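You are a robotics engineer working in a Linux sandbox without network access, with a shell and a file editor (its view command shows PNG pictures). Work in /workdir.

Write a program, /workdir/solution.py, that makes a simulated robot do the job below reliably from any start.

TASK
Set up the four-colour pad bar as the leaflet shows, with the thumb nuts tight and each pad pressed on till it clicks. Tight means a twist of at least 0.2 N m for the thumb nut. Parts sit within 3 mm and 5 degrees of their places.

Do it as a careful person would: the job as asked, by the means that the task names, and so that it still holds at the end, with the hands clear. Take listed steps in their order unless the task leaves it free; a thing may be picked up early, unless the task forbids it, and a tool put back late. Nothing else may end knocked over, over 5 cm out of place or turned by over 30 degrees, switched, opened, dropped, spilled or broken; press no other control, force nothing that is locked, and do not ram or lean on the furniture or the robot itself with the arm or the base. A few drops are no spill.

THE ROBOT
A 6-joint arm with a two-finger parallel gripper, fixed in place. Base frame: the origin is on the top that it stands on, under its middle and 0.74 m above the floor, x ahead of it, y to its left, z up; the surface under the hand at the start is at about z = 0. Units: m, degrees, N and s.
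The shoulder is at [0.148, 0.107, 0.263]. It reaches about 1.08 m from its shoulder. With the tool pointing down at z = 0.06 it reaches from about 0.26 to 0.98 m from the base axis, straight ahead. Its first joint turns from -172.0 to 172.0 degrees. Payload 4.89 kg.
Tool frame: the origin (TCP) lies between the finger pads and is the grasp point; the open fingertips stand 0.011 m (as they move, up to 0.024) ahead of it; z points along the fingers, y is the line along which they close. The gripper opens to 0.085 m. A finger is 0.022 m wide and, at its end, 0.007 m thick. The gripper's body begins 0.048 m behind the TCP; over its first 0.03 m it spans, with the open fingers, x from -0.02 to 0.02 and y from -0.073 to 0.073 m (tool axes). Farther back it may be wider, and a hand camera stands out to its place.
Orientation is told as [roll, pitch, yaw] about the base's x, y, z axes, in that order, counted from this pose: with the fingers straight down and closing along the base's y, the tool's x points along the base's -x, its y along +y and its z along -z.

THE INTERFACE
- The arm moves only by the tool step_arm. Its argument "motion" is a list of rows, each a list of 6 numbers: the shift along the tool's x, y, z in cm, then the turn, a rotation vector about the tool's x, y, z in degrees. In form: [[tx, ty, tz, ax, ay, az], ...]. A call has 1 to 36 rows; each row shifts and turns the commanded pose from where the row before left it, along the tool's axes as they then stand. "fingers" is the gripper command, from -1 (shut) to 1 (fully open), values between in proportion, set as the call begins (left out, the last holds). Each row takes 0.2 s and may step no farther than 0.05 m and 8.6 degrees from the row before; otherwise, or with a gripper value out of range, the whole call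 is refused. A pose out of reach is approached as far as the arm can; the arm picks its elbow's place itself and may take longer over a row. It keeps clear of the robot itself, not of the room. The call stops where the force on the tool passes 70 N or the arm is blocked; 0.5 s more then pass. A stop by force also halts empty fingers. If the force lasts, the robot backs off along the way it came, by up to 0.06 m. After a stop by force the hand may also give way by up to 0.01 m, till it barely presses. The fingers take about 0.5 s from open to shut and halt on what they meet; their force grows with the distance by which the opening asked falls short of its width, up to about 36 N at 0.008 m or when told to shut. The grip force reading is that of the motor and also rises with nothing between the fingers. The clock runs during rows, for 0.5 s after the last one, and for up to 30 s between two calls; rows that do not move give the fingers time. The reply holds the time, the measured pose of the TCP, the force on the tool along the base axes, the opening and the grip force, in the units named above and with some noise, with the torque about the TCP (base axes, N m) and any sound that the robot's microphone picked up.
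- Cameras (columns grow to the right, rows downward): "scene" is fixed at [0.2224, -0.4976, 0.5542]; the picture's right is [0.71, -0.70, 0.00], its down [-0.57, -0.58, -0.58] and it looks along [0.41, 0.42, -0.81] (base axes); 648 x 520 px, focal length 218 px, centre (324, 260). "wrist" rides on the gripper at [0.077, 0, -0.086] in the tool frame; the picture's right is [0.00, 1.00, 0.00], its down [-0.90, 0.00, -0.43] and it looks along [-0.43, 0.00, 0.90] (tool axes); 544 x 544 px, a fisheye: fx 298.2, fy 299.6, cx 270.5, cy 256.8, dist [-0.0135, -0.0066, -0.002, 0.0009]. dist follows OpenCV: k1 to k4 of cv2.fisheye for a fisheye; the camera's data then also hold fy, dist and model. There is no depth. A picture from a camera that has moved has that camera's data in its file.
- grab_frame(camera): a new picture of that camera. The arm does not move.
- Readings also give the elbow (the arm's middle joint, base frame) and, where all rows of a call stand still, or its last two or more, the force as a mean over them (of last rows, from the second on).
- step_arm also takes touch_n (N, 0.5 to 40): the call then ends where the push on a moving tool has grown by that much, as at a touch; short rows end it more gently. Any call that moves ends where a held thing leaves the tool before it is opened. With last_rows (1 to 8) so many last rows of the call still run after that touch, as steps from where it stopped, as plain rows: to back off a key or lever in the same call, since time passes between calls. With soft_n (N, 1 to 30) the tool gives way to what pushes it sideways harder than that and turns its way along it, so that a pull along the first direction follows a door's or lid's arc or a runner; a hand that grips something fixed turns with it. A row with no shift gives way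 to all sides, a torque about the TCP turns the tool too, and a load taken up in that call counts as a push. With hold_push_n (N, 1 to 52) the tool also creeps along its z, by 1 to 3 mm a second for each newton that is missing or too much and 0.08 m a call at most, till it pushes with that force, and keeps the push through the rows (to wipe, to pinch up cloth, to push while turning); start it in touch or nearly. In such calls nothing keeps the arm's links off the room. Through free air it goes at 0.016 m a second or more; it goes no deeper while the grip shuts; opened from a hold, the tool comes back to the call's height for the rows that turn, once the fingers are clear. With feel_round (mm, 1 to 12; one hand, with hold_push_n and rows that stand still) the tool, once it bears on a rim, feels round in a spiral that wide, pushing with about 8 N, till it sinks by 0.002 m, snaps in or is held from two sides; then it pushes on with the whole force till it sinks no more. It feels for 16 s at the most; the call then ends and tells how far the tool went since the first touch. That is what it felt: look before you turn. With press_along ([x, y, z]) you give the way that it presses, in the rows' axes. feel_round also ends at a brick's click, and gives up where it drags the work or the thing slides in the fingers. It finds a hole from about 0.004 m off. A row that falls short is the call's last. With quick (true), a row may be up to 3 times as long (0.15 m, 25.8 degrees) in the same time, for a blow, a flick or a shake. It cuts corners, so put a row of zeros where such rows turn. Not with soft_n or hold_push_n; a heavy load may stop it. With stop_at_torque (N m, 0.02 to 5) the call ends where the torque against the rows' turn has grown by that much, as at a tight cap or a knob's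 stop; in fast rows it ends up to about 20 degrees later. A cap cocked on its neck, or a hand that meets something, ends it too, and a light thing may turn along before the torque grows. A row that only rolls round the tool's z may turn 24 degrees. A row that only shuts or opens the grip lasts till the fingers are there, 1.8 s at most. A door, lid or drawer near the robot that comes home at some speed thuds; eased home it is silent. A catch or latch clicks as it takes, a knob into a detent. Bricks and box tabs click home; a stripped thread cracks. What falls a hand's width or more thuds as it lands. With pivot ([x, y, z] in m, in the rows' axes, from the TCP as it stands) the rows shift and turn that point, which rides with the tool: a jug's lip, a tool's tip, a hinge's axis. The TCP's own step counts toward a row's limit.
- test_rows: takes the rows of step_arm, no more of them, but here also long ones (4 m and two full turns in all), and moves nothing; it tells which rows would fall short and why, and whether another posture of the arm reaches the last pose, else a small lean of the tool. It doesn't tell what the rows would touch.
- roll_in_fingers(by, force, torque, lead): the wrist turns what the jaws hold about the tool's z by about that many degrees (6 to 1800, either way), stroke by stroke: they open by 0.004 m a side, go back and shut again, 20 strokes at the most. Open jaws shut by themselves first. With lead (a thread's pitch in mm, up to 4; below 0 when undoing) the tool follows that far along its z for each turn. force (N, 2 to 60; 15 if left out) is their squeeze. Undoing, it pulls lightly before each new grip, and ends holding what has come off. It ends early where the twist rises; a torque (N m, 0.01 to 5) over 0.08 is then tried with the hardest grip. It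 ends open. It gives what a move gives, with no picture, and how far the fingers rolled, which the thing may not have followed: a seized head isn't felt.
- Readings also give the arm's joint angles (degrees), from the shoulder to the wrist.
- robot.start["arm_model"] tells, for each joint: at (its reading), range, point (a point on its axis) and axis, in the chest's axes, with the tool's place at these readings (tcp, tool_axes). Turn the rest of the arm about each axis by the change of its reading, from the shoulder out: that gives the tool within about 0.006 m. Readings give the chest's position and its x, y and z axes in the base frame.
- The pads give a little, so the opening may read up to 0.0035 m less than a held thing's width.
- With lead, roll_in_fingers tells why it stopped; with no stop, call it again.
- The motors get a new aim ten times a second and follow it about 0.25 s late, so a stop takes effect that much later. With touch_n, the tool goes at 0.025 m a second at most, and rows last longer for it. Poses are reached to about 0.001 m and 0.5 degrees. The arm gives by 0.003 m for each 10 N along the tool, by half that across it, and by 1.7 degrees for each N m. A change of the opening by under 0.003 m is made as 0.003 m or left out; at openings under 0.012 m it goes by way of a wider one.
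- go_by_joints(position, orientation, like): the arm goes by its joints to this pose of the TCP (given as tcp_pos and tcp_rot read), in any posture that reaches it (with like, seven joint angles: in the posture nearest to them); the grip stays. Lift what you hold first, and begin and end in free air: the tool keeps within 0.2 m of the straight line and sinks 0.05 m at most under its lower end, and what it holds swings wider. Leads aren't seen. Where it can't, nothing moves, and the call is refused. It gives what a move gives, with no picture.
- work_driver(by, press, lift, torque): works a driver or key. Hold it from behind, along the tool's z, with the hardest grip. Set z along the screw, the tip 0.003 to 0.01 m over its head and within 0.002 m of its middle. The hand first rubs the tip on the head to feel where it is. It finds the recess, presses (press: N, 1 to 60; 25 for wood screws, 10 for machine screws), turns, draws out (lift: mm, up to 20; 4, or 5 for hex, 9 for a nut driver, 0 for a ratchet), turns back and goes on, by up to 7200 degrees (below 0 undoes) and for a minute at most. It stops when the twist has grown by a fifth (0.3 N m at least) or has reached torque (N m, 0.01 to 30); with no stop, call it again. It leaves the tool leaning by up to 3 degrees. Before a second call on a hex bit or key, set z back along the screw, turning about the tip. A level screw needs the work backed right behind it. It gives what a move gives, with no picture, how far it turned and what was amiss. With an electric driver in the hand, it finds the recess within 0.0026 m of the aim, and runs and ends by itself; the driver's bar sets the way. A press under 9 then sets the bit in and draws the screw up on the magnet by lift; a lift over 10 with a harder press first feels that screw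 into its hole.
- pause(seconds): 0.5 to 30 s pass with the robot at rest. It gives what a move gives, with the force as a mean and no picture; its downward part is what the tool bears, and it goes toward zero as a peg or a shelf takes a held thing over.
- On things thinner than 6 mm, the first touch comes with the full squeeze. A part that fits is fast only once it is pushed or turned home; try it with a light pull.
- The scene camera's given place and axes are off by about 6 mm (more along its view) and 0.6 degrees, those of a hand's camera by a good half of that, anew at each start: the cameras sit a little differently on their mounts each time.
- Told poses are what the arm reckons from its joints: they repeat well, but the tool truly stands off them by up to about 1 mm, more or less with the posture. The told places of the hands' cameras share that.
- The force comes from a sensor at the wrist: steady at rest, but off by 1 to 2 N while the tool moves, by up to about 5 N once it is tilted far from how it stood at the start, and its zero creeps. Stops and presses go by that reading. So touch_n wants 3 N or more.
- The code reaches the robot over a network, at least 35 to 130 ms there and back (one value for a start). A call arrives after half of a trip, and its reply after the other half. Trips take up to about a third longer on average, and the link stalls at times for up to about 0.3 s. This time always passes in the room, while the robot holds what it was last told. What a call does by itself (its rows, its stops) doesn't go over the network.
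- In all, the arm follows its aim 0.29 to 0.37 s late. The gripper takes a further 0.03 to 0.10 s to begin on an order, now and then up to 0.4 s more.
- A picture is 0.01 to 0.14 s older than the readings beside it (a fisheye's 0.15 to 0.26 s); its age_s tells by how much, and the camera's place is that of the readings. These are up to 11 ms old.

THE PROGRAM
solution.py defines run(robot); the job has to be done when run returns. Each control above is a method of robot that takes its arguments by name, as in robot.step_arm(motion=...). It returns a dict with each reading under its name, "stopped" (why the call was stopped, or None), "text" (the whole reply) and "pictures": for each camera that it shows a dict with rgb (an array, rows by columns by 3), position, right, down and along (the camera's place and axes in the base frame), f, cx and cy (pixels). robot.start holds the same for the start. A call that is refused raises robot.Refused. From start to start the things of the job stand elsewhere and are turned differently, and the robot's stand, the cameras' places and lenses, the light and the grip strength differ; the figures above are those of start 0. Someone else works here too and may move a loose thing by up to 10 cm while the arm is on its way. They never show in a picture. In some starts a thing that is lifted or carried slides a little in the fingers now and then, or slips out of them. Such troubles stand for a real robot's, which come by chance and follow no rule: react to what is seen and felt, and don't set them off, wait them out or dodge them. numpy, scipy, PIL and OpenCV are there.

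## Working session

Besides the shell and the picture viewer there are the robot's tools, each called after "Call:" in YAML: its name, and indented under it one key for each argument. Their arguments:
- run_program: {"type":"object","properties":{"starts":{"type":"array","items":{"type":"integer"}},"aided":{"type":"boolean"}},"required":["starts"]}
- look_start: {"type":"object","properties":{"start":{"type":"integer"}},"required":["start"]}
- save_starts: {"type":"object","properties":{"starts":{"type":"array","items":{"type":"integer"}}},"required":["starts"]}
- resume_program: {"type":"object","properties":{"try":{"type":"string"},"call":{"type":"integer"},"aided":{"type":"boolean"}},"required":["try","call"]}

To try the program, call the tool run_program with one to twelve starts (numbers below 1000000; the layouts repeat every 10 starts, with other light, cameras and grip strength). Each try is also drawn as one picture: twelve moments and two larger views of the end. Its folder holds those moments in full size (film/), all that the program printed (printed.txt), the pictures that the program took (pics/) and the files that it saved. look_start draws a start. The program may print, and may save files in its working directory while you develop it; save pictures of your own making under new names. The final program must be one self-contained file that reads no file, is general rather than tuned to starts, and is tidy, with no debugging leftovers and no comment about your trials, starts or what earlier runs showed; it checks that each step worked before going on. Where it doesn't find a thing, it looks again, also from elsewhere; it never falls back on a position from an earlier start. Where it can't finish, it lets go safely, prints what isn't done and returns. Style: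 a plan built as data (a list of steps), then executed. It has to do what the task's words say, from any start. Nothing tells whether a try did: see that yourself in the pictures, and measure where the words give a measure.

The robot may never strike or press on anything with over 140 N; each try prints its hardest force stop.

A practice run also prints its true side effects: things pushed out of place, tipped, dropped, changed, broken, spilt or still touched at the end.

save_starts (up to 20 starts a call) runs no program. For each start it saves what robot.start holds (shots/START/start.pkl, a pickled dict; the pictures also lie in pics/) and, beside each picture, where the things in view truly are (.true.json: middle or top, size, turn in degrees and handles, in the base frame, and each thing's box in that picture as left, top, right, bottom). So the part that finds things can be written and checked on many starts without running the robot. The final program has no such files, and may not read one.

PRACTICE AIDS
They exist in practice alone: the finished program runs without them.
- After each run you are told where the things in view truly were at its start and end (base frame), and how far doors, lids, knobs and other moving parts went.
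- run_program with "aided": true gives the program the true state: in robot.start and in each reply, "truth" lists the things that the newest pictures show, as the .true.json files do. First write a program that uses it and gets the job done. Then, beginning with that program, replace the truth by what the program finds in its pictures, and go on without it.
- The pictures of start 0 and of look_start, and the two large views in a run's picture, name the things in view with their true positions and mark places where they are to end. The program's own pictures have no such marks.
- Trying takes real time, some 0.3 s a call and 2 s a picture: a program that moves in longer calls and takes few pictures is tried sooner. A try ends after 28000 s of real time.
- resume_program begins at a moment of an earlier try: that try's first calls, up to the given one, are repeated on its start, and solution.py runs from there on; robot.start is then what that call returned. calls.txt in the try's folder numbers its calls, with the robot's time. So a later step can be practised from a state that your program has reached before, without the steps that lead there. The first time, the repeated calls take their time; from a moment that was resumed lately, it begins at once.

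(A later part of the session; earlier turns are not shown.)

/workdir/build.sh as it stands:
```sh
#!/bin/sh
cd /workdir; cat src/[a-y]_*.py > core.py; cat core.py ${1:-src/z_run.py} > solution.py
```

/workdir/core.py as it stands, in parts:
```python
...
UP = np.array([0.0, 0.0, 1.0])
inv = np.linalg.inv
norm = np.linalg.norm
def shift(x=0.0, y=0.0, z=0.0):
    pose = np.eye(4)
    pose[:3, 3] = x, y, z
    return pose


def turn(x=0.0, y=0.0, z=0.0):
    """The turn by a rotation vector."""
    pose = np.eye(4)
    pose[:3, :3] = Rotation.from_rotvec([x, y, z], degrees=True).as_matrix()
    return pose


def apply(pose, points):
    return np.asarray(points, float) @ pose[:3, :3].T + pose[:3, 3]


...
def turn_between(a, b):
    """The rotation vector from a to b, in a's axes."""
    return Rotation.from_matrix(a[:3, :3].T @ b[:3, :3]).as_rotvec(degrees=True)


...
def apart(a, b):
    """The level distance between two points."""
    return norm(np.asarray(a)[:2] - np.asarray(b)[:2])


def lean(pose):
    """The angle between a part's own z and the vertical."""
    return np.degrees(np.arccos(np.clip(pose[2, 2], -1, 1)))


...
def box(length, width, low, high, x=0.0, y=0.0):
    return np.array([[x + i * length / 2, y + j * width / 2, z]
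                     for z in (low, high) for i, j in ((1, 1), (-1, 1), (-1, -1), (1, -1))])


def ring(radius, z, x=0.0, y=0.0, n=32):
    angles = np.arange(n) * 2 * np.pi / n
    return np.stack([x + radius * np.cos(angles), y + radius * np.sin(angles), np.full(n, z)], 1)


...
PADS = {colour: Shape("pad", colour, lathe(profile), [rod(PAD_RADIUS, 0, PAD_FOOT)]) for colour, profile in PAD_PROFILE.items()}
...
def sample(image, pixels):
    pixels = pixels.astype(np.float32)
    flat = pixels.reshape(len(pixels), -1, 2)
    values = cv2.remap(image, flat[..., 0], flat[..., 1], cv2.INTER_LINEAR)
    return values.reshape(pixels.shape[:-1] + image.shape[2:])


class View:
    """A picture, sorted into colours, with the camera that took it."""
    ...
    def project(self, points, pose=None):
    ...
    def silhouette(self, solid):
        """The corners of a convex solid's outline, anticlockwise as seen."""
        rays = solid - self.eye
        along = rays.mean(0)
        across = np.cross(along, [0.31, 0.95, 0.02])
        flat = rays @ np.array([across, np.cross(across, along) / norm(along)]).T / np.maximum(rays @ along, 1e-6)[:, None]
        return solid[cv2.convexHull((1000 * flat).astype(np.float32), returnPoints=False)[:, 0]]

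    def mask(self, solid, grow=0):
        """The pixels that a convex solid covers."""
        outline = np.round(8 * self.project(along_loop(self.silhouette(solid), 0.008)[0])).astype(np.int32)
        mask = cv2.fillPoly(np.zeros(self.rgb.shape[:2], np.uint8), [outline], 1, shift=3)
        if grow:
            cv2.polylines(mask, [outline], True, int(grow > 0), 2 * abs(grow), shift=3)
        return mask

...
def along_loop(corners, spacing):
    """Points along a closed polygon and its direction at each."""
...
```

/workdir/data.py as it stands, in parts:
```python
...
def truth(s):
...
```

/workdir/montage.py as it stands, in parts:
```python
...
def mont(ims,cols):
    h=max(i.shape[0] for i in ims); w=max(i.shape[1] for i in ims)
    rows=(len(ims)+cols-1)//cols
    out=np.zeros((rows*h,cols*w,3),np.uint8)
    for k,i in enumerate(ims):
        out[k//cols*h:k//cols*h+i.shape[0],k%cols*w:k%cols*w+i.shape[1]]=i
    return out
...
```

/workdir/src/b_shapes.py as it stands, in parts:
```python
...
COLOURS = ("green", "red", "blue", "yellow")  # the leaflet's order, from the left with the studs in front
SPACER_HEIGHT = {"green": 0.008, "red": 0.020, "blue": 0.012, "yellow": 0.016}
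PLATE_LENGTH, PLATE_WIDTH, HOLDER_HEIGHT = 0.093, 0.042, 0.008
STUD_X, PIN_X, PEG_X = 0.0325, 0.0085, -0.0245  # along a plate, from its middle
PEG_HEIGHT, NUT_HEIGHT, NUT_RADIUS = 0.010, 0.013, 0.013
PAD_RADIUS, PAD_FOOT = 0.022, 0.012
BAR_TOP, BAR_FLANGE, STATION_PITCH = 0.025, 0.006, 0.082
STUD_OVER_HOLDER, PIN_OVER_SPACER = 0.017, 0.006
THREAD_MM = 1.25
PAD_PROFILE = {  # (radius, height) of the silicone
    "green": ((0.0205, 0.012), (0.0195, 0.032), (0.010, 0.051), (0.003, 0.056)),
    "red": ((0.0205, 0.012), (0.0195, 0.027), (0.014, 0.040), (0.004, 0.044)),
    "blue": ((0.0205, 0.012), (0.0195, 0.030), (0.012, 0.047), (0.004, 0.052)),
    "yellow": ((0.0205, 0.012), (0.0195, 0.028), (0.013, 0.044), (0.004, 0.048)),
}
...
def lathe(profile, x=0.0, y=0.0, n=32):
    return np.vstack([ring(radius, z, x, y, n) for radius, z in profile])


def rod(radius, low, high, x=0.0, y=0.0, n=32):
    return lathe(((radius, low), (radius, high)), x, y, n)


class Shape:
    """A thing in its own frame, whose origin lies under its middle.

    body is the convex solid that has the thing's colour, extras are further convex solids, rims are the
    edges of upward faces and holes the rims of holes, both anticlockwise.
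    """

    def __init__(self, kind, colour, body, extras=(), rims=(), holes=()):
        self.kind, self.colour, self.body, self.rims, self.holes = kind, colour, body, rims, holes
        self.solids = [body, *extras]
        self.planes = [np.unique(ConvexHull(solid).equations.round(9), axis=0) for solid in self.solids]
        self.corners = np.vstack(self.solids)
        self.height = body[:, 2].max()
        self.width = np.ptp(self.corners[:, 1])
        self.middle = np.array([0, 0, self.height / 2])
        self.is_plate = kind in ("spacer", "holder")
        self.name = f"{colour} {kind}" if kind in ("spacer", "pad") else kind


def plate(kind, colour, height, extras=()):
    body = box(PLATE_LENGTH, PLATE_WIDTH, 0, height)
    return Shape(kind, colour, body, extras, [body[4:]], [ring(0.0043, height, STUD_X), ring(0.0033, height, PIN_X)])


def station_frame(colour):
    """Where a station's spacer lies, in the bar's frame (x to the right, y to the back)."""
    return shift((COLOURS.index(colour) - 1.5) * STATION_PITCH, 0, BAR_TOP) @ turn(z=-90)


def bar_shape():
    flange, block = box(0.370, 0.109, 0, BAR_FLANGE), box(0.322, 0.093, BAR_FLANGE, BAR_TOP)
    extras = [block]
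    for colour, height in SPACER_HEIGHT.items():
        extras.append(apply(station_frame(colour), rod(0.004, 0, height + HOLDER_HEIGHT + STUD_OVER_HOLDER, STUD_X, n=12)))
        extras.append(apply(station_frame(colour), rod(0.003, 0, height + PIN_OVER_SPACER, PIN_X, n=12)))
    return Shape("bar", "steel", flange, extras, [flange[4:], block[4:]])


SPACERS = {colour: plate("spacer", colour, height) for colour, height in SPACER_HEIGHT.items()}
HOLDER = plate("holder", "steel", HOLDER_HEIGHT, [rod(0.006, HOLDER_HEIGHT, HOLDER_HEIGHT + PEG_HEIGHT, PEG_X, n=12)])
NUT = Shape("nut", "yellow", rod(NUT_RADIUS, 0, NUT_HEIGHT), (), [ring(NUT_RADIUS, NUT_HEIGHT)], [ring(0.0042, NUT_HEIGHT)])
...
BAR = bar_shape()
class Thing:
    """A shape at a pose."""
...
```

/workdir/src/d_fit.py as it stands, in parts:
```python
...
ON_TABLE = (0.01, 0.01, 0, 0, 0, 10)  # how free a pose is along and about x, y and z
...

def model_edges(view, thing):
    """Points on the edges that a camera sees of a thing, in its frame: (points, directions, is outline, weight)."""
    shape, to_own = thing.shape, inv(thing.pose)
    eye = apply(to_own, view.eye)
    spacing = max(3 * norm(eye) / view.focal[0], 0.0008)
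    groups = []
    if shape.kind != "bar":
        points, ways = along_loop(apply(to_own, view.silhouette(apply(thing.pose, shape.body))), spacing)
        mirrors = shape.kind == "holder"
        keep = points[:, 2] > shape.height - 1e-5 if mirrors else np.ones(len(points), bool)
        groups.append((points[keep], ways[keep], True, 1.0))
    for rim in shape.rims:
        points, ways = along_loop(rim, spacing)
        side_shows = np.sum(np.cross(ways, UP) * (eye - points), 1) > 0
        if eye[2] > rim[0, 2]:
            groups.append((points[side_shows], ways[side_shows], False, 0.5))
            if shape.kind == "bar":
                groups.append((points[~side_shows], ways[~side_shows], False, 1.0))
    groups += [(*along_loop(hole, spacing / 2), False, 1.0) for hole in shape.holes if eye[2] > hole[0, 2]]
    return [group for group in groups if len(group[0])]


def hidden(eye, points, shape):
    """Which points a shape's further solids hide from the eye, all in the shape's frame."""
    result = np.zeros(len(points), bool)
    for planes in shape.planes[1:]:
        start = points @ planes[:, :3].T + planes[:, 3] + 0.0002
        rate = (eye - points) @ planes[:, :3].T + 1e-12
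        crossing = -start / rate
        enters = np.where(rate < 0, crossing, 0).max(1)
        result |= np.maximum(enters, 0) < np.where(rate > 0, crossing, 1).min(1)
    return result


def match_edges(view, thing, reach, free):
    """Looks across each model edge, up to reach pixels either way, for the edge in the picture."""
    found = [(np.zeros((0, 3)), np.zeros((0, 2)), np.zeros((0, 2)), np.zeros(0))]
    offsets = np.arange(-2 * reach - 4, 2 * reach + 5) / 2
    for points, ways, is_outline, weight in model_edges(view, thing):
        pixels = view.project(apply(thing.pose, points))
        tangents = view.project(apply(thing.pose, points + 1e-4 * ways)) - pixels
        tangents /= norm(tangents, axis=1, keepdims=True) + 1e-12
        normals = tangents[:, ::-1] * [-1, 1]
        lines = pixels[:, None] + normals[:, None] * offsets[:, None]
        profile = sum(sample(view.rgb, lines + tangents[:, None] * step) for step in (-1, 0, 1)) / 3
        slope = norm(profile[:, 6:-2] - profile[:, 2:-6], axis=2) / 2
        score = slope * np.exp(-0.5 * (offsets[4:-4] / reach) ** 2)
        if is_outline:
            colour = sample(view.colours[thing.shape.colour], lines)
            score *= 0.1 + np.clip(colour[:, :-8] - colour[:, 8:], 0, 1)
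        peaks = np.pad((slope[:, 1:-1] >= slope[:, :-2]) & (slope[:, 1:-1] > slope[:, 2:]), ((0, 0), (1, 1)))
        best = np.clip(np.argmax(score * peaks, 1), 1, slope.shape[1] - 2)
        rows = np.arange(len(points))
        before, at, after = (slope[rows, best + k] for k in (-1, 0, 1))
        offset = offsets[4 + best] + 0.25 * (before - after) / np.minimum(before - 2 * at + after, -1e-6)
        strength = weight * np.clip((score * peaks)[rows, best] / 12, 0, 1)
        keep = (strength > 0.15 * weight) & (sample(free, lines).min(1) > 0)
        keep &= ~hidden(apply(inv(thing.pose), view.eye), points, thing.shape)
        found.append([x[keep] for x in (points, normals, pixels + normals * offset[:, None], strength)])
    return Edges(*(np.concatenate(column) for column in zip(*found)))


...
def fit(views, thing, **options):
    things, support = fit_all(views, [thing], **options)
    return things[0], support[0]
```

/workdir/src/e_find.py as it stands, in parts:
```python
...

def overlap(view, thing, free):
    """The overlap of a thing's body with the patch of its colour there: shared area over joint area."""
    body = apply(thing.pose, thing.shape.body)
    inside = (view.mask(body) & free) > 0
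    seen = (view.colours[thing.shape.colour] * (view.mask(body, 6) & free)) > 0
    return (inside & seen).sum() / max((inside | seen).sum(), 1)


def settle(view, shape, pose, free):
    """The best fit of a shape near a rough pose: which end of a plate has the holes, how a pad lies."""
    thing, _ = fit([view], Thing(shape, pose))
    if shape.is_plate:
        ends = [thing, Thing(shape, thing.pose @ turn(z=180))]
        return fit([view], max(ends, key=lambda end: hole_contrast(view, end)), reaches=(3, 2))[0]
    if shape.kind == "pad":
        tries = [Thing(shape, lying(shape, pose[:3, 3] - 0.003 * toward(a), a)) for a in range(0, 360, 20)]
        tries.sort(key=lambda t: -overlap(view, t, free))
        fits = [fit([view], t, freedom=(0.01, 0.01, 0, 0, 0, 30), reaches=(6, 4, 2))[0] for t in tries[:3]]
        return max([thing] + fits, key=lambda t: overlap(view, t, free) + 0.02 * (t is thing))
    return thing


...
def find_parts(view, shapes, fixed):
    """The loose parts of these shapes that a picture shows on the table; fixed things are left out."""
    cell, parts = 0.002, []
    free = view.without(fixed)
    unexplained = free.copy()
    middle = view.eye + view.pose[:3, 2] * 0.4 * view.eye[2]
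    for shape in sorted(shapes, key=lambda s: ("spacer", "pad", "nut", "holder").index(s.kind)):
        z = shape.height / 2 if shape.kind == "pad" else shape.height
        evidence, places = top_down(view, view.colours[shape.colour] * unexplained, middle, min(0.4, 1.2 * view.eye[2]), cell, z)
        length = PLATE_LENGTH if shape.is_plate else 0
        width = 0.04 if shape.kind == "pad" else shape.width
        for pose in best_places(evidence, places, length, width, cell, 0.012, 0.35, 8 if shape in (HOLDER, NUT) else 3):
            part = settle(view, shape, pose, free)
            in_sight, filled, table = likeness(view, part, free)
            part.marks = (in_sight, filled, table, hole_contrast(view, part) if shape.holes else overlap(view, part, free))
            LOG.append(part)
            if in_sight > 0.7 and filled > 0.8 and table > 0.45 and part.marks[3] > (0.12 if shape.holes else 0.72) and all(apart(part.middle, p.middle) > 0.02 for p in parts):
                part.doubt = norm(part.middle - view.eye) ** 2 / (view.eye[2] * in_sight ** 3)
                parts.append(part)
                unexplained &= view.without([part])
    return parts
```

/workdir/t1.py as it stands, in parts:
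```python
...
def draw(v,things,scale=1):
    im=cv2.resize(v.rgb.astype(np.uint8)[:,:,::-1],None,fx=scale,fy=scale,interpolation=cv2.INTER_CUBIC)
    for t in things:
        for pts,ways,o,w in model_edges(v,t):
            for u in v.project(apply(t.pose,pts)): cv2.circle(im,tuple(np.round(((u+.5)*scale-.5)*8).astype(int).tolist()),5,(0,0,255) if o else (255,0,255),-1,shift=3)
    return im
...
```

View /workdir/v/a.png

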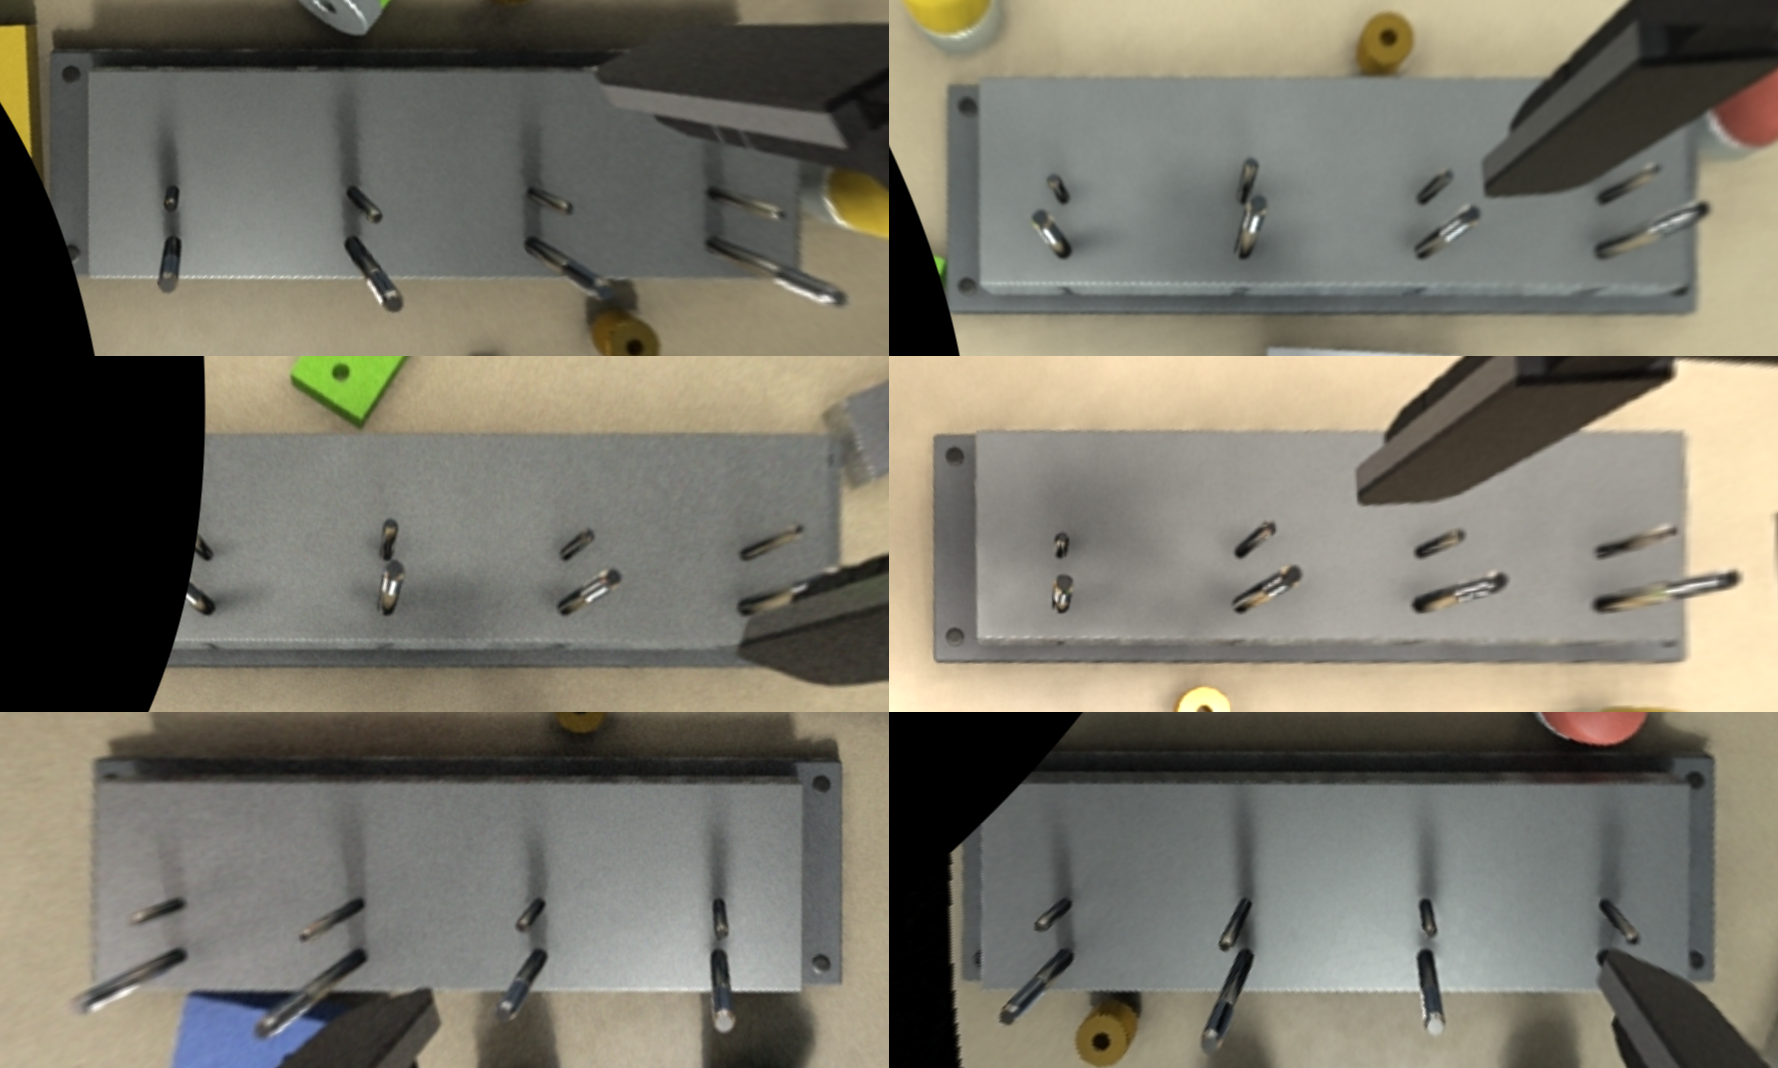

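```bash
cd /workdir && python3 - <<'E'
p='src/b_shapes.py'; s=open(p).read()
s=s.replace('''    edges of upward faces and holes the rims of holes, both anticlockwise.
    """

    def __init__(self, kind, colour, body, extras=(), rims=(), holes=()):
        self.kind, self.colour, self.body, self.rims, self.holes = kind, colour, body, rims, holes
''','''    edges of upward faces and holes the rims of holes, both anticlockwise; rods are bright steel uprights.
    """

    def __init__(self, kind, colour, body, extras=(), rims=(), holes=(), rods=()):
        self.kind, self.colour, self.body, self.rims, self.holes, self.rods = kind, colour, body, rims, holes, rods
''')
open(p,'w').write(s)
p='src/d_fit.py'; s=open(p).read()
s=s.replace('''    groups += [(*along_loop(hole''','''    for solid in shape.rods:
        points, ways = along_loop(apply(to_own, view.silhouette(apply(thing.pose, solid))), spacing / 2)
        low = points[:, 2] < solid[:, 2].max() - 0.003
        groups.append((points[low], ways[low], "rod", 1.0))
    groups += [(*along_loop(hole''')
s=s.replace('''    if shape.kind != "bar":''','''    if shape.kind not in ("bar", "studs"):''')
s=s.replace('''        if is_outline:
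''','''        if is_outline == "rod":
            light = sample(view.light, lines)
            score *= np.exp(-4 * abs(light[:, 8:] - np.median(light[:, -4:], axis=1, keepdims=True)))
        elif is_outline:
''')
open(p,'w').write(s)
E
./build.sh; cat > t8.py <<'E'
from t3 import *
cal=pickle.load(open('cal.pkl','rb')); B=pickle.load(open('bars2.pkl','rb'))
def rods(c): 
    h=SPACER_HEIGHT[c]
    return [apply(station_frame(c), rod(0.004, 0, h+.02, STUD_X)),apply(station_frame(c), rod(0.003, 0, h+.004, PIN_X))]
R=[r for c in COLOURS for r in rods(c)]
ST=Shape('studs','steel',BAR.body,rods=R)
ims=[];E=[]
for s in STARTS:
    V=[View(L(s,n),cal[s][0]) for n in [f's{i}' for i in range(6)]+[f'h{i}' for i in range(16)]]
    b=Thing(BAR,B[s]); H=[v for v in V[6:] if apart(v.eye,b.middle)<.25]
    b,_=fit(V[:6]+H,b,reaches=(3,2,2))
    t,sup=fit(H,Thing(ST,b.pose),reaches=(4,3,2,2),freedom=(.01,.01,.01,0,0,10))
    d=lambda t:np.array([*(inv(b.pose)@t.pose)[:3,3]*1000,turn_between(b.pose,t.pose)[2]])
    print(s,len(H),round(sup,2),d(t),*[d(fit(h,Thing(ST,b.pose),reaches=(4,3,2,2))[0])[[0,1,3]] for h in (H[::2],H[1::2])])
    E.append([(inv(t.pose)@fit(H,Thing(Shape('studs','steel',BAR.body,rods=[r]),t.pose),reaches=(3,2,2),freedom=(.01,.01,0,0,0,0))[0].pose)[:2,3]*1000 for r in R])
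    if s in (0,1,6,8):
        v=min(H,key=lambda v:apart(v.eye,b.middle)); u=(v.project(apply(b.pose,[0,-.02,.03]))*3).astype(int); im=cv2.copyMakeBorder(draw(v,[t],3),450,450,450,450,0); ims.append(im[u[1]+200:u[1]+700,u[0]:u[0]+900])
print(np.median(E,0).T); print(np.std(E,0).T)
cv2.imwrite('v/a.png',mont(ims,2))
E
python3 t8.py
```

```text
0 10 0.89 [ 0.49  0.78 -2.38 -0.03] [ 0.54  0.95 -0.1 ] [0.46 0.52 0.04]
1 8 0.92 [ 0.06  1.28 -2.07 -0.01] [-0.26  1.03  0.09] [ 0.21  1.25 -0.07]
2 5 0.9 [ 0.21  1.07 -1.96 -0.02] [0.3  1.01 0.05] [ 0.08  1.03 -0.18]
3 5 0.86 [ 0.12  0.56 -1.01  0.01] [ 0.13  0.6  -0.03] [-0.    0.69  0.12]
4 7 0.69 [ 0.76 -1.12  0.86  0.55] [ 0.26 -2.   -0.19] [ 1.03 -1.78  0.89]
6 7 0.92 [ 0.28  1.83 -2.11  0.05] [0.25 1.72 0.1 ] [0.22 1.62 0.1 ]
7 7 0.94 [ 0.52  0.97 -2.26 -0.14] [ 0.44  1.01 -0.09] [ 0.53  0.8  -0.23]
8 8 0.9 [-0.49  1.05 -2.43 -0.26] [-0.36  1.36 -0.18] [-0.51  0.92 -0.24]
9 7 0.9 [ 0.46  1.1  -1.73 -0.25] [ 0.57  1.08 -0.3 ] [ 0.16  0.65 -0.11]
15 3 0.84 [ 0.41  0.43 -2.41  0.05] [-0.88  1.11  0.1 ] [ 0.47  0.44 -0.04]
[[-0.14 -0.17  0.07  0.01  0.04  0.03  0.06  0.02]
 [ 0.    0.13  0.05  0.06 -0.08 -0.06  0.05  0.04]]
[[0.17 0.27 0.16 0.43 0.4  0.21 0.37 0.15]
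 [0.5  0.55 0.26 0.23 0.16 0.62 0.68 0.18]]
```

View /workdir/v/a.png

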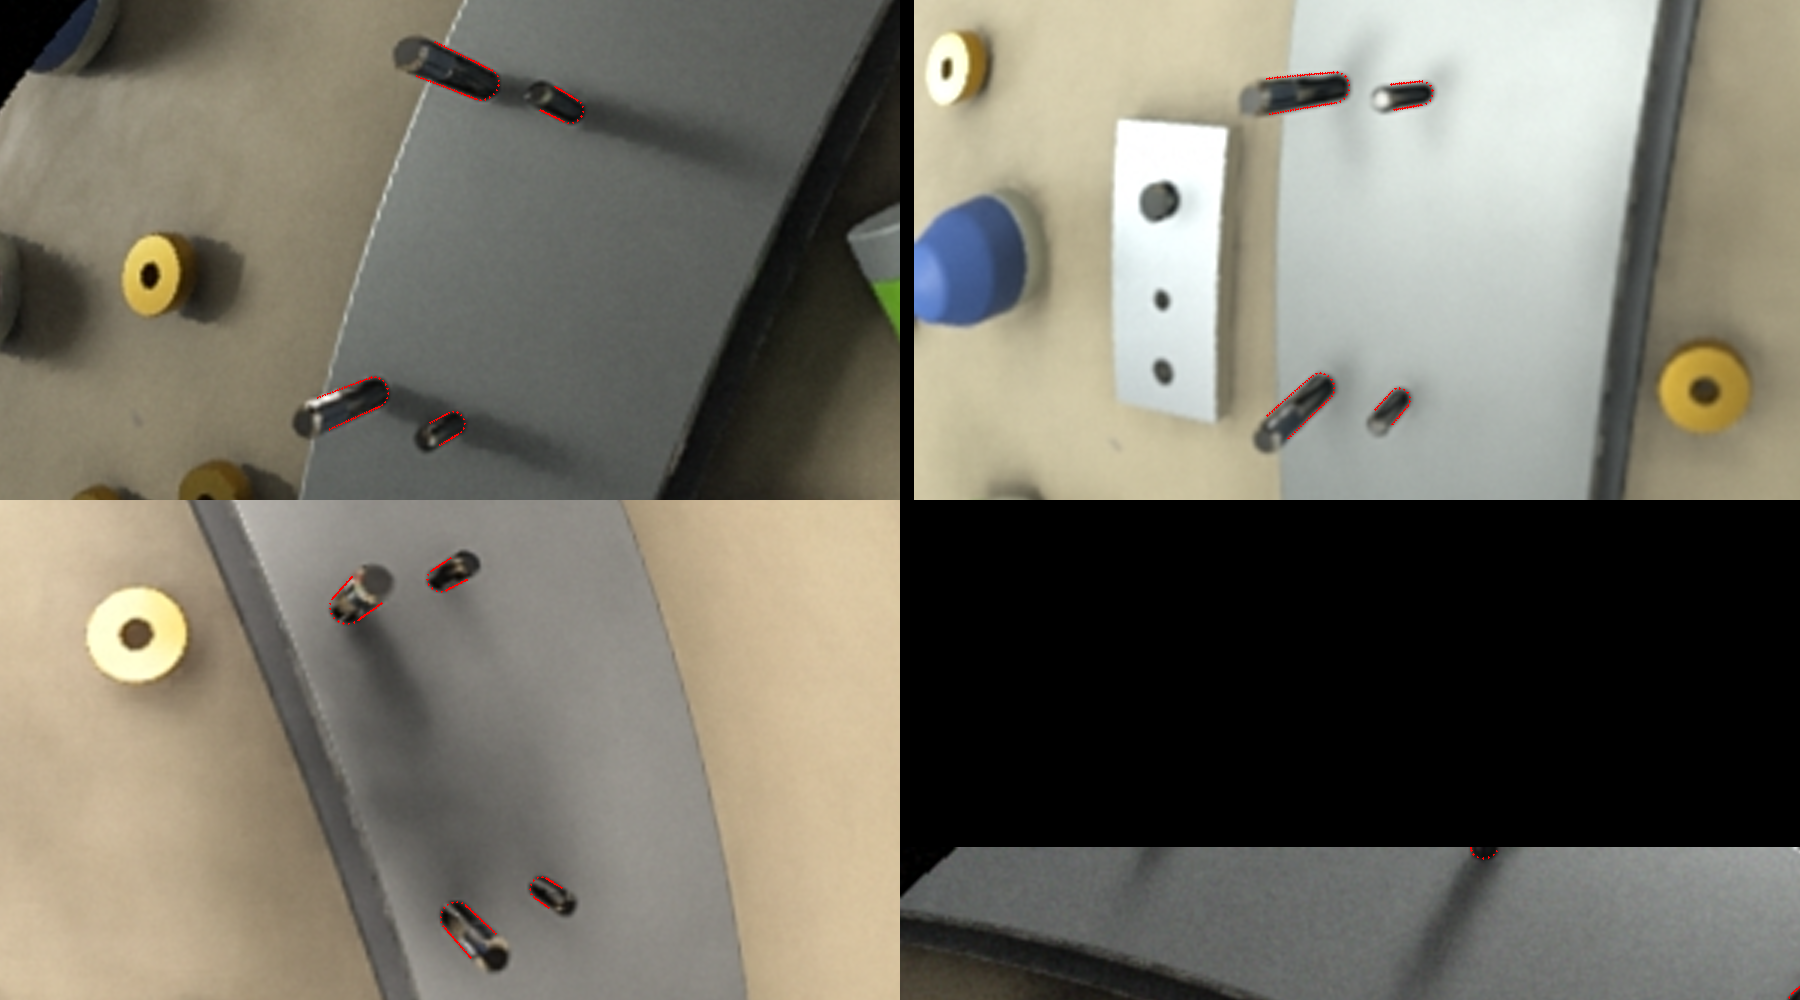

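```bash
cd /workdir && cat > t9.py <<'E'
from t3 import *
from scipy.optimize import least_squares
cal=pickle.load(open('cal.pkl','rb')); B=pickle.load(open('bars2.pkl','rb'))
ims=[]
# pads, large, from the close views; pedestal from above
for s,col in ((0,'green'),(6,'green'),(8,'green'),(7,'green'),(0,'red'),(6,'red'),(0,'blue'),(6,'blue'),(0,'yellow'),(8,'yellow'),(2,'yellow'),(2,'red')):
    t=[t for t in truth(s) if t['kind']=='pad' and t['colour']==col][0]
    V=[View(L(s,f'h{i}'),cal[s][0]) for i in range(16)]
    V=[v for v in V if sample(v.open,v.project(t['p']+ring(.035,0))).min()>0]
    v=min(V,key=lambda v:abs(apart(v.eye,t['p'])-(.16 if col!='green' else 0)))
    p=settle(v,PADS[col],shift(*t['p'][:2]),v.open)
    u=(v.project(p.middle)*3).astype(int); ims.append(cv2.copyMakeBorder(draw(v,[p],3),150,150,150,150,0)[u[1]:u[1]+300,u[0]:u[0]+300])
for s in (0,1,3,6,8,15):
    V=[View(L(s,f's{i}'),cal[s][0]) for i in range(6)]; v=min(V,key=lambda v:apart(v.eye,[0,0]))
    im=v.rgb.astype(np.uint8)[:,:,::-1].copy(); im=np.clip(im*1.6,0,255).astype(np.uint8)
    for z in (0,.1):
        for u in v.project(along_loop(box(.4,.4,z,z,-.08)[:4],.004)[0]): cv2.circle(im,tuple(u.astype(int).tolist()),1,(0,0,255) if z else (0,255,0),-1)
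    ims.append(cv2.resize(im,(300,300)))
cv2.imwrite('v/a.png',mont(ims,6))
E
python3 t9.py
```

```text
(no output)
```

View /workdir/v/a.png

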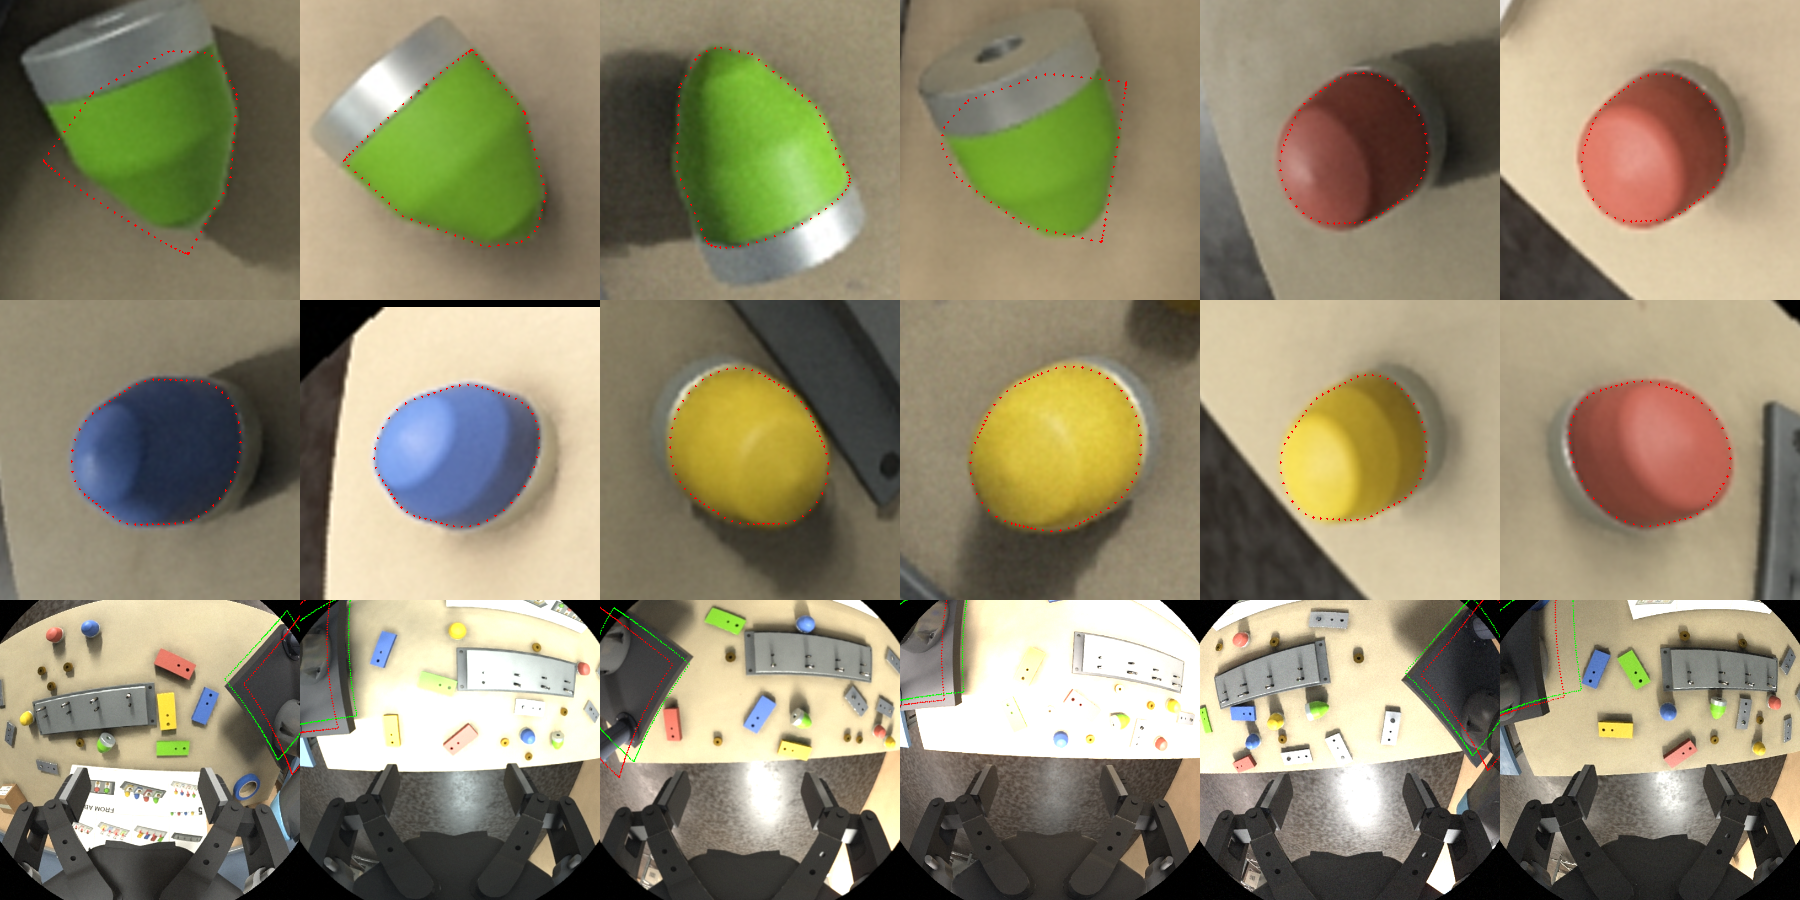

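```bash
cd /workdir && python3 - <<'E'
p='src/b_shapes.py'; s=open(p).read()
s=s[:s.index('class Shape:')]+'''class Shape:
    """A thing in its own frame, whose origin lies under its middle.

    solids are convex, and the first has the thing's colour. outlines pairs the solids whose outline a picture
    shows with their colours. rims are the edges of upward faces and holes the rims of holes, both anticlockwise.
    """

    def __init__(self, kind, solids, colour="steel", outlines=None, rims=(), holes=()):
        self.kind, self.solids, self.colour, self.rims, self.holes = kind, solids, colour, rims, holes
        self.body, self.corners = solids[0], np.vstack(solids)
        self.outlines = [(self.body, colour)] if outlines is None else outlines
        self.planes = [np.unique(ConvexHull(solid).equations.round(9), axis=0) for solid in solids]
        self.height = self.body[:, 2].max()
        self.width = np.ptp(self.corners[:, 1])
        self.middle = np.array([0, 0, self.height / 2])
        self.radius = norm(self.corners - self.middle, axis=1).max()
        self.is_plate = kind in ("spacer", "holder")
        self.name = f"{colour} {kind}" if kind in ("spacer", "pad") else kind


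def plate(kind, colour, height, *extras):
    body = box(PLATE_LENGTH, PLATE_WIDTH, 0, height)
    return Shape(kind, [body, *extras], colour, rims=[body[4:]], holes=[ring(0.0043, height, STUD_X), ring(0.0033, height, PIN_X)])


def pad(colour):
    silicone, foot = lathe(PAD_PROFILE[colour], n=24), rod(PAD_RADIUS, 0, PAD_FOOT)
    return Shape("pad", [silicone, foot], colour, [(silicone, colour), (foot, "metal")])


def station_frame(colour):
    """Where a station's spacer lies, in the bar's frame (x to the right, y to the back)."""
    return shift((COLOURS.index(colour) - 1.5) * STATION_PITCH, 0, BAR_TOP) @ turn(z=-90)


def uprights(colour):
    """A station's stud and pin, in the station's frame."""
    height = SPACER_HEIGHT[colour]
    return [rod(0.004, 0, height + HOLDER_HEIGHT + STUD_OVER_HOLDER, STUD_X, n=24), rod(0.003, 0, height + PIN_OVER_SPACER, PIN_X, n=24)]


BAR_BLOCKS = [box(0.370, 0.109, 0, BAR_FLANGE), box(0.322, 0.093, BAR_FLANGE, BAR_TOP)]
BAR_UPRIGHTS = [apply(station_frame(colour), solid) for colour in COLOURS for solid in uprights(colour)]
BAR = Shape("bar", BAR_BLOCKS + BAR_UPRIGHTS, outlines=[], rims=[block[4:] for block in BAR_BLOCKS])
STUDS = Shape("studs", BAR_BLOCKS, outlines=[(solid, "upright") for solid in BAR_UPRIGHTS])
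SPACERS = {colour: plate("spacer", colour, height) for colour, height in SPACER_HEIGHT.items()}
HOLDER = plate("holder", "steel", HOLDER_HEIGHT, rod(0.006, HOLDER_HEIGHT, HOLDER_HEIGHT + PEG_HEIGHT, PEG_X, n=12))
NUT = Shape("nut", [rod(NUT_RADIUS, 0, NUT_HEIGHT)], "yellow", rims=[ring(NUT_RADIUS, NUT_HEIGHT)], holes=[ring(0.0042, NUT_HEIGHT)])
PADS = {colour: pad(colour) for colour in COLOURS}
PARTS = [*SPACERS.values(), *PADS.values(), NUT, HOLDER]
LEAFLET_FACE = apply(turn(x=-28), box(0.42, 0.002, 0, 0.32))
LEAFLET = Shape("leaflet", [np.vstack([LEAFLET_FACE, LEAFLET_FACE[4:] * [1, 1, 0]])])


class Thing:
    """A shape at a pose."""

    def __init__(self, shape, pose):
        self.shape, self.pose = shape, pose

    @property
    def middle(self):
        return apply(self.pose, self.shape.middle)

    @property
    def corners(self):
        return apply(self.pose, self.shape.corners)

    def distance(self, points, far=0.05):
        """A lower bound of the distance of the nearest point from the thing, below zero inside it."""
        local = apply(inv(self.pose), points)
        local = local[norm(local - self.shape.middle, axis=1) < self.shape.radius + far]
        return min((local @ p[:, :3].T + p[:, 3]).max(1).min(initial=far) for p in self.shape.planes)
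'''
s=s.replace('BAR_TOP, BAR_FLANGE, STATION_PITCH = 0.025','BAR_TOP, BAR_FLANGE, STATION_PITCH = 0.0225').replace('STUD_OVER_HOLDER, PIN_OVER_SPACER = 0.017, 0.006','STUD_OVER_HOLDER, PIN_OVER_SPACER = 0.019, 0.008')
open(p,'w').write(s)

p='src/d_fit.py'; s=open(p).read()
s=s[:s.index('def model_edges')]+'''def model_edges(view, thing):
    """Points on the edges that a camera sees of a thing, in its frame: (points, directions, inner colour, weight)."""
    shape, to_own = thing.shape, inv(thing.pose)
    eye = apply(to_own, view.eye)
    spacing = max(3 * norm(eye) / view.focal[0], 0.0008)
    groups = []
    for solid, colour in shape.outlines:
        corners = apply(to_own, view.silhouette(apply(thing.pose, solid)))
        points, ways = along_loop(corners, spacing / 2 if colour == "upright" else spacing)
        keep = np.ones(len(points), bool)
        if colour == "upright":
            keep = points[:, 2] < solid[:, 2].max() - 0.004
        elif shape.kind == "holder":  # its sides mirror the table
            keep = points[:, 2] > shape.height - 1e-5
        groups.append((points[keep], ways[keep], colour, 0.5 if colour == "metal" else 1.0))
    for rim in shape.rims:
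        points, ways = along_loop(rim, spacing)
        side_shows = np.sum(np.cross(ways, UP) * (eye - points), 1) > 0
        if eye[2] > rim[0, 2]:
            groups.append((points[side_shows], ways[side_shows], None, 0.5))
            if not shape.outlines:
                groups.append((points[~side_shows], ways[~side_shows], None, 1.0))
    groups += [(*along_loop(hole, spacing / 2), None, 1.0) for hole in shape.holes if eye[2] > hole[0, 2]]
    return [group for group in groups if len(group[0])]


def hidden(eye, points, shape):
    """Which points a shape's solids hide from the eye, all in the shape's frame."""
    result = np.zeros(len(points), bool)
    for planes in shape.planes:
        start = points @ planes[:, :3].T + planes[:, 3] + 0.0002
        rate = (eye - points) @ planes[:, :3].T + 1e-12
        crossing = -start / rate
        enters = np.where(rate < 0, crossing, 0).max(1)
        result |= np.maximum(enters, 0) < np.where(rate > 0, crossing, 1).min(1)
    return result


'''+s[s.index('def match_edges'):]
s=s.replace('for points, ways, is_outline, weight in model_edges','for points, ways, colour, weight in model_edges')
a=s.index('        if is_outline == "rod"'); b=s.index('        peaks = ')
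s=s[:a]+'''        if colour in view.colours:
            inside = sample(view.colours[colour], lines)
            score *= 0.1 + np.clip(inside[:, :-8] - inside[:, 8:], 0, 1)
        elif colour:  # bright steel is full of reflections, so the edge is the one with even ground outside it
            light = sample(view.light, lines)
            score *= np.exp(-4 * abs(light[:, 8:] - np.median(light[:, -4:], axis=1, keepdims=True)))
'''+s[b:]
open(p,'w').write(s)

p='src/e_find.py'; s=open(p).read()
a=s.index('def overlap'); b=s.index('def settle')
s=s[:a]+'''def overlap(view, thing, free):
    """The overlap of a pad's silicone with the patch of its colour there: shared area over joint area."""
    silicone, foot = (apply(thing.pose, solid) for solid in thing.shape.solids)
    inside = view.mask(silicone) & free
    if apply(inv(thing.pose), view.eye)[2] < PAD_FOOT:
        inside &= 1 - view.mask(foot)
    border = int(0.012 * view.focal[0] / norm(thing.middle - view.eye))
    seen = view.colours[thing.shape.colour] * (view.mask(silicone, border) & free) > 0
    return (inside & seen).sum() / max((inside | seen).sum(), 1)


'''+s[b:]
s=s.replace("                part.doubt = norm(part.middle - view.eye) ** 2 / (view.eye[2] * in_sight ** 3)\n","")
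open(p,'w').write(s)
E
./build.sh; cat > t9.py <<'E'
from t3 import *
from scipy.optimize import least_squares
cal=pickle.load(open('cal.pkl','rb')); B=pickle.load(open('bars2.pkl','rb'))
obs={c:[] for c in COLOURS}; ims=[]
for s in STARTS:
    if s==4: continue
    VV=[View(L(s,f'h{i}'),cal[s][0]) for i in range(16)]
    for t in truth(s):
        if t['kind']!='pad': continue
        col=t['colour']
        V=[v for v in VV if sample(v.open,v.project(t['p']+ring(.04,0))).min()>0 and apart(v.eye,t['p'])<.22]
        if len(V)<2: continue
        p=settle(min(V,key=lambda v:apart(v.eye,t['p'])),PADS[col],shift(*t['p'][:2]),V[0].open)
        p,sup=fit(V,p,freedom=(.01,.01,.002,0,0,10) if col=='green' else ON_TABLE)
        if col=='green': print(s,len(V),round(sup,2),(p.middle-t['p'])*1000,round(lean(p.pose)),t['tilt'])
        if sup<.7: continue
        sil=Thing(Shape('pad',PADS[col].solids,col),p.pose)
        for v in V:
            e=match_edges(v,sil,4,v.open); k=(e.weights>.6)&(e.points[:,2]>.0125)
            if k.sum()>20: obs[col].append((v,p.pose,e.pixels[k]))
for c in COLOURS:
    P=np.array(PAD_PROFILE[c]); x0=P.ravel()*1000
    def res(x):
        sol=lathe(x.reshape(-1,2)/1000,n=24); r=[(x-x0)*np.array([.3,30]+[.3]*(len(x)-3)+[3])]
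        for v,pose,px in obs[c][::2]:
            o=v.project(along_loop(v.silhouette(apply(pose,sol)),.001)[0]).astype(np.float32)
            r.append([cv2.pointPolygonTest(o,tuple(map(float,q)),True) for q in px[::2]])
        return np.concatenate(r)
    f=least_squares(res,x0,loss='soft_l1',f_scale=.5,diff_step=.01,max_nfev=15)
    print(c,len(obs[c]),f.x.round(1),np.std(res(x0)).round(2),np.std(f.fun).round(2))
E
time python3 t9.py
```

```text
0 3 0.88 [ 0.64 -0.29 -2.56] 97 97
2 4 0.69 [ 1.1  0.1 -2. ] 97 97
3 4 0.91 [ 0.6   0.56 -1.85] 97 97
6 6 0.79 [-1.09 -0.37 -1.34] 97 97
7 2 0.85 [-0.86  0.07 -2.03] 97 97
8 5 0.79 [ 0.8   0.35 -2.17] 97 97
9 4 0.83 [ 0.1   0.21 -1.18] 97 97
15 3 0.94 [-0.12 -1.74 -2.06] 97 96
green 26 [21.7 12.  20.4 31.4  9.9 50.6  2.3 56. ] 0.78 0.39
red 4 [21.2 12.  19.2 28.6 14.1 40.3  4.  44. ] 0.37 0.33
blue 19 [21.2 12.  20.4 27.2 13.4 44.   4.  52. ] 0.75 0.57
yellow 9 [21.4 12.  20.2 25.8 15.5 39.4  4.  48. ] 0.59 0.32
real	0m17.992s
user	0m15.539s
sys	0m1.032s
```

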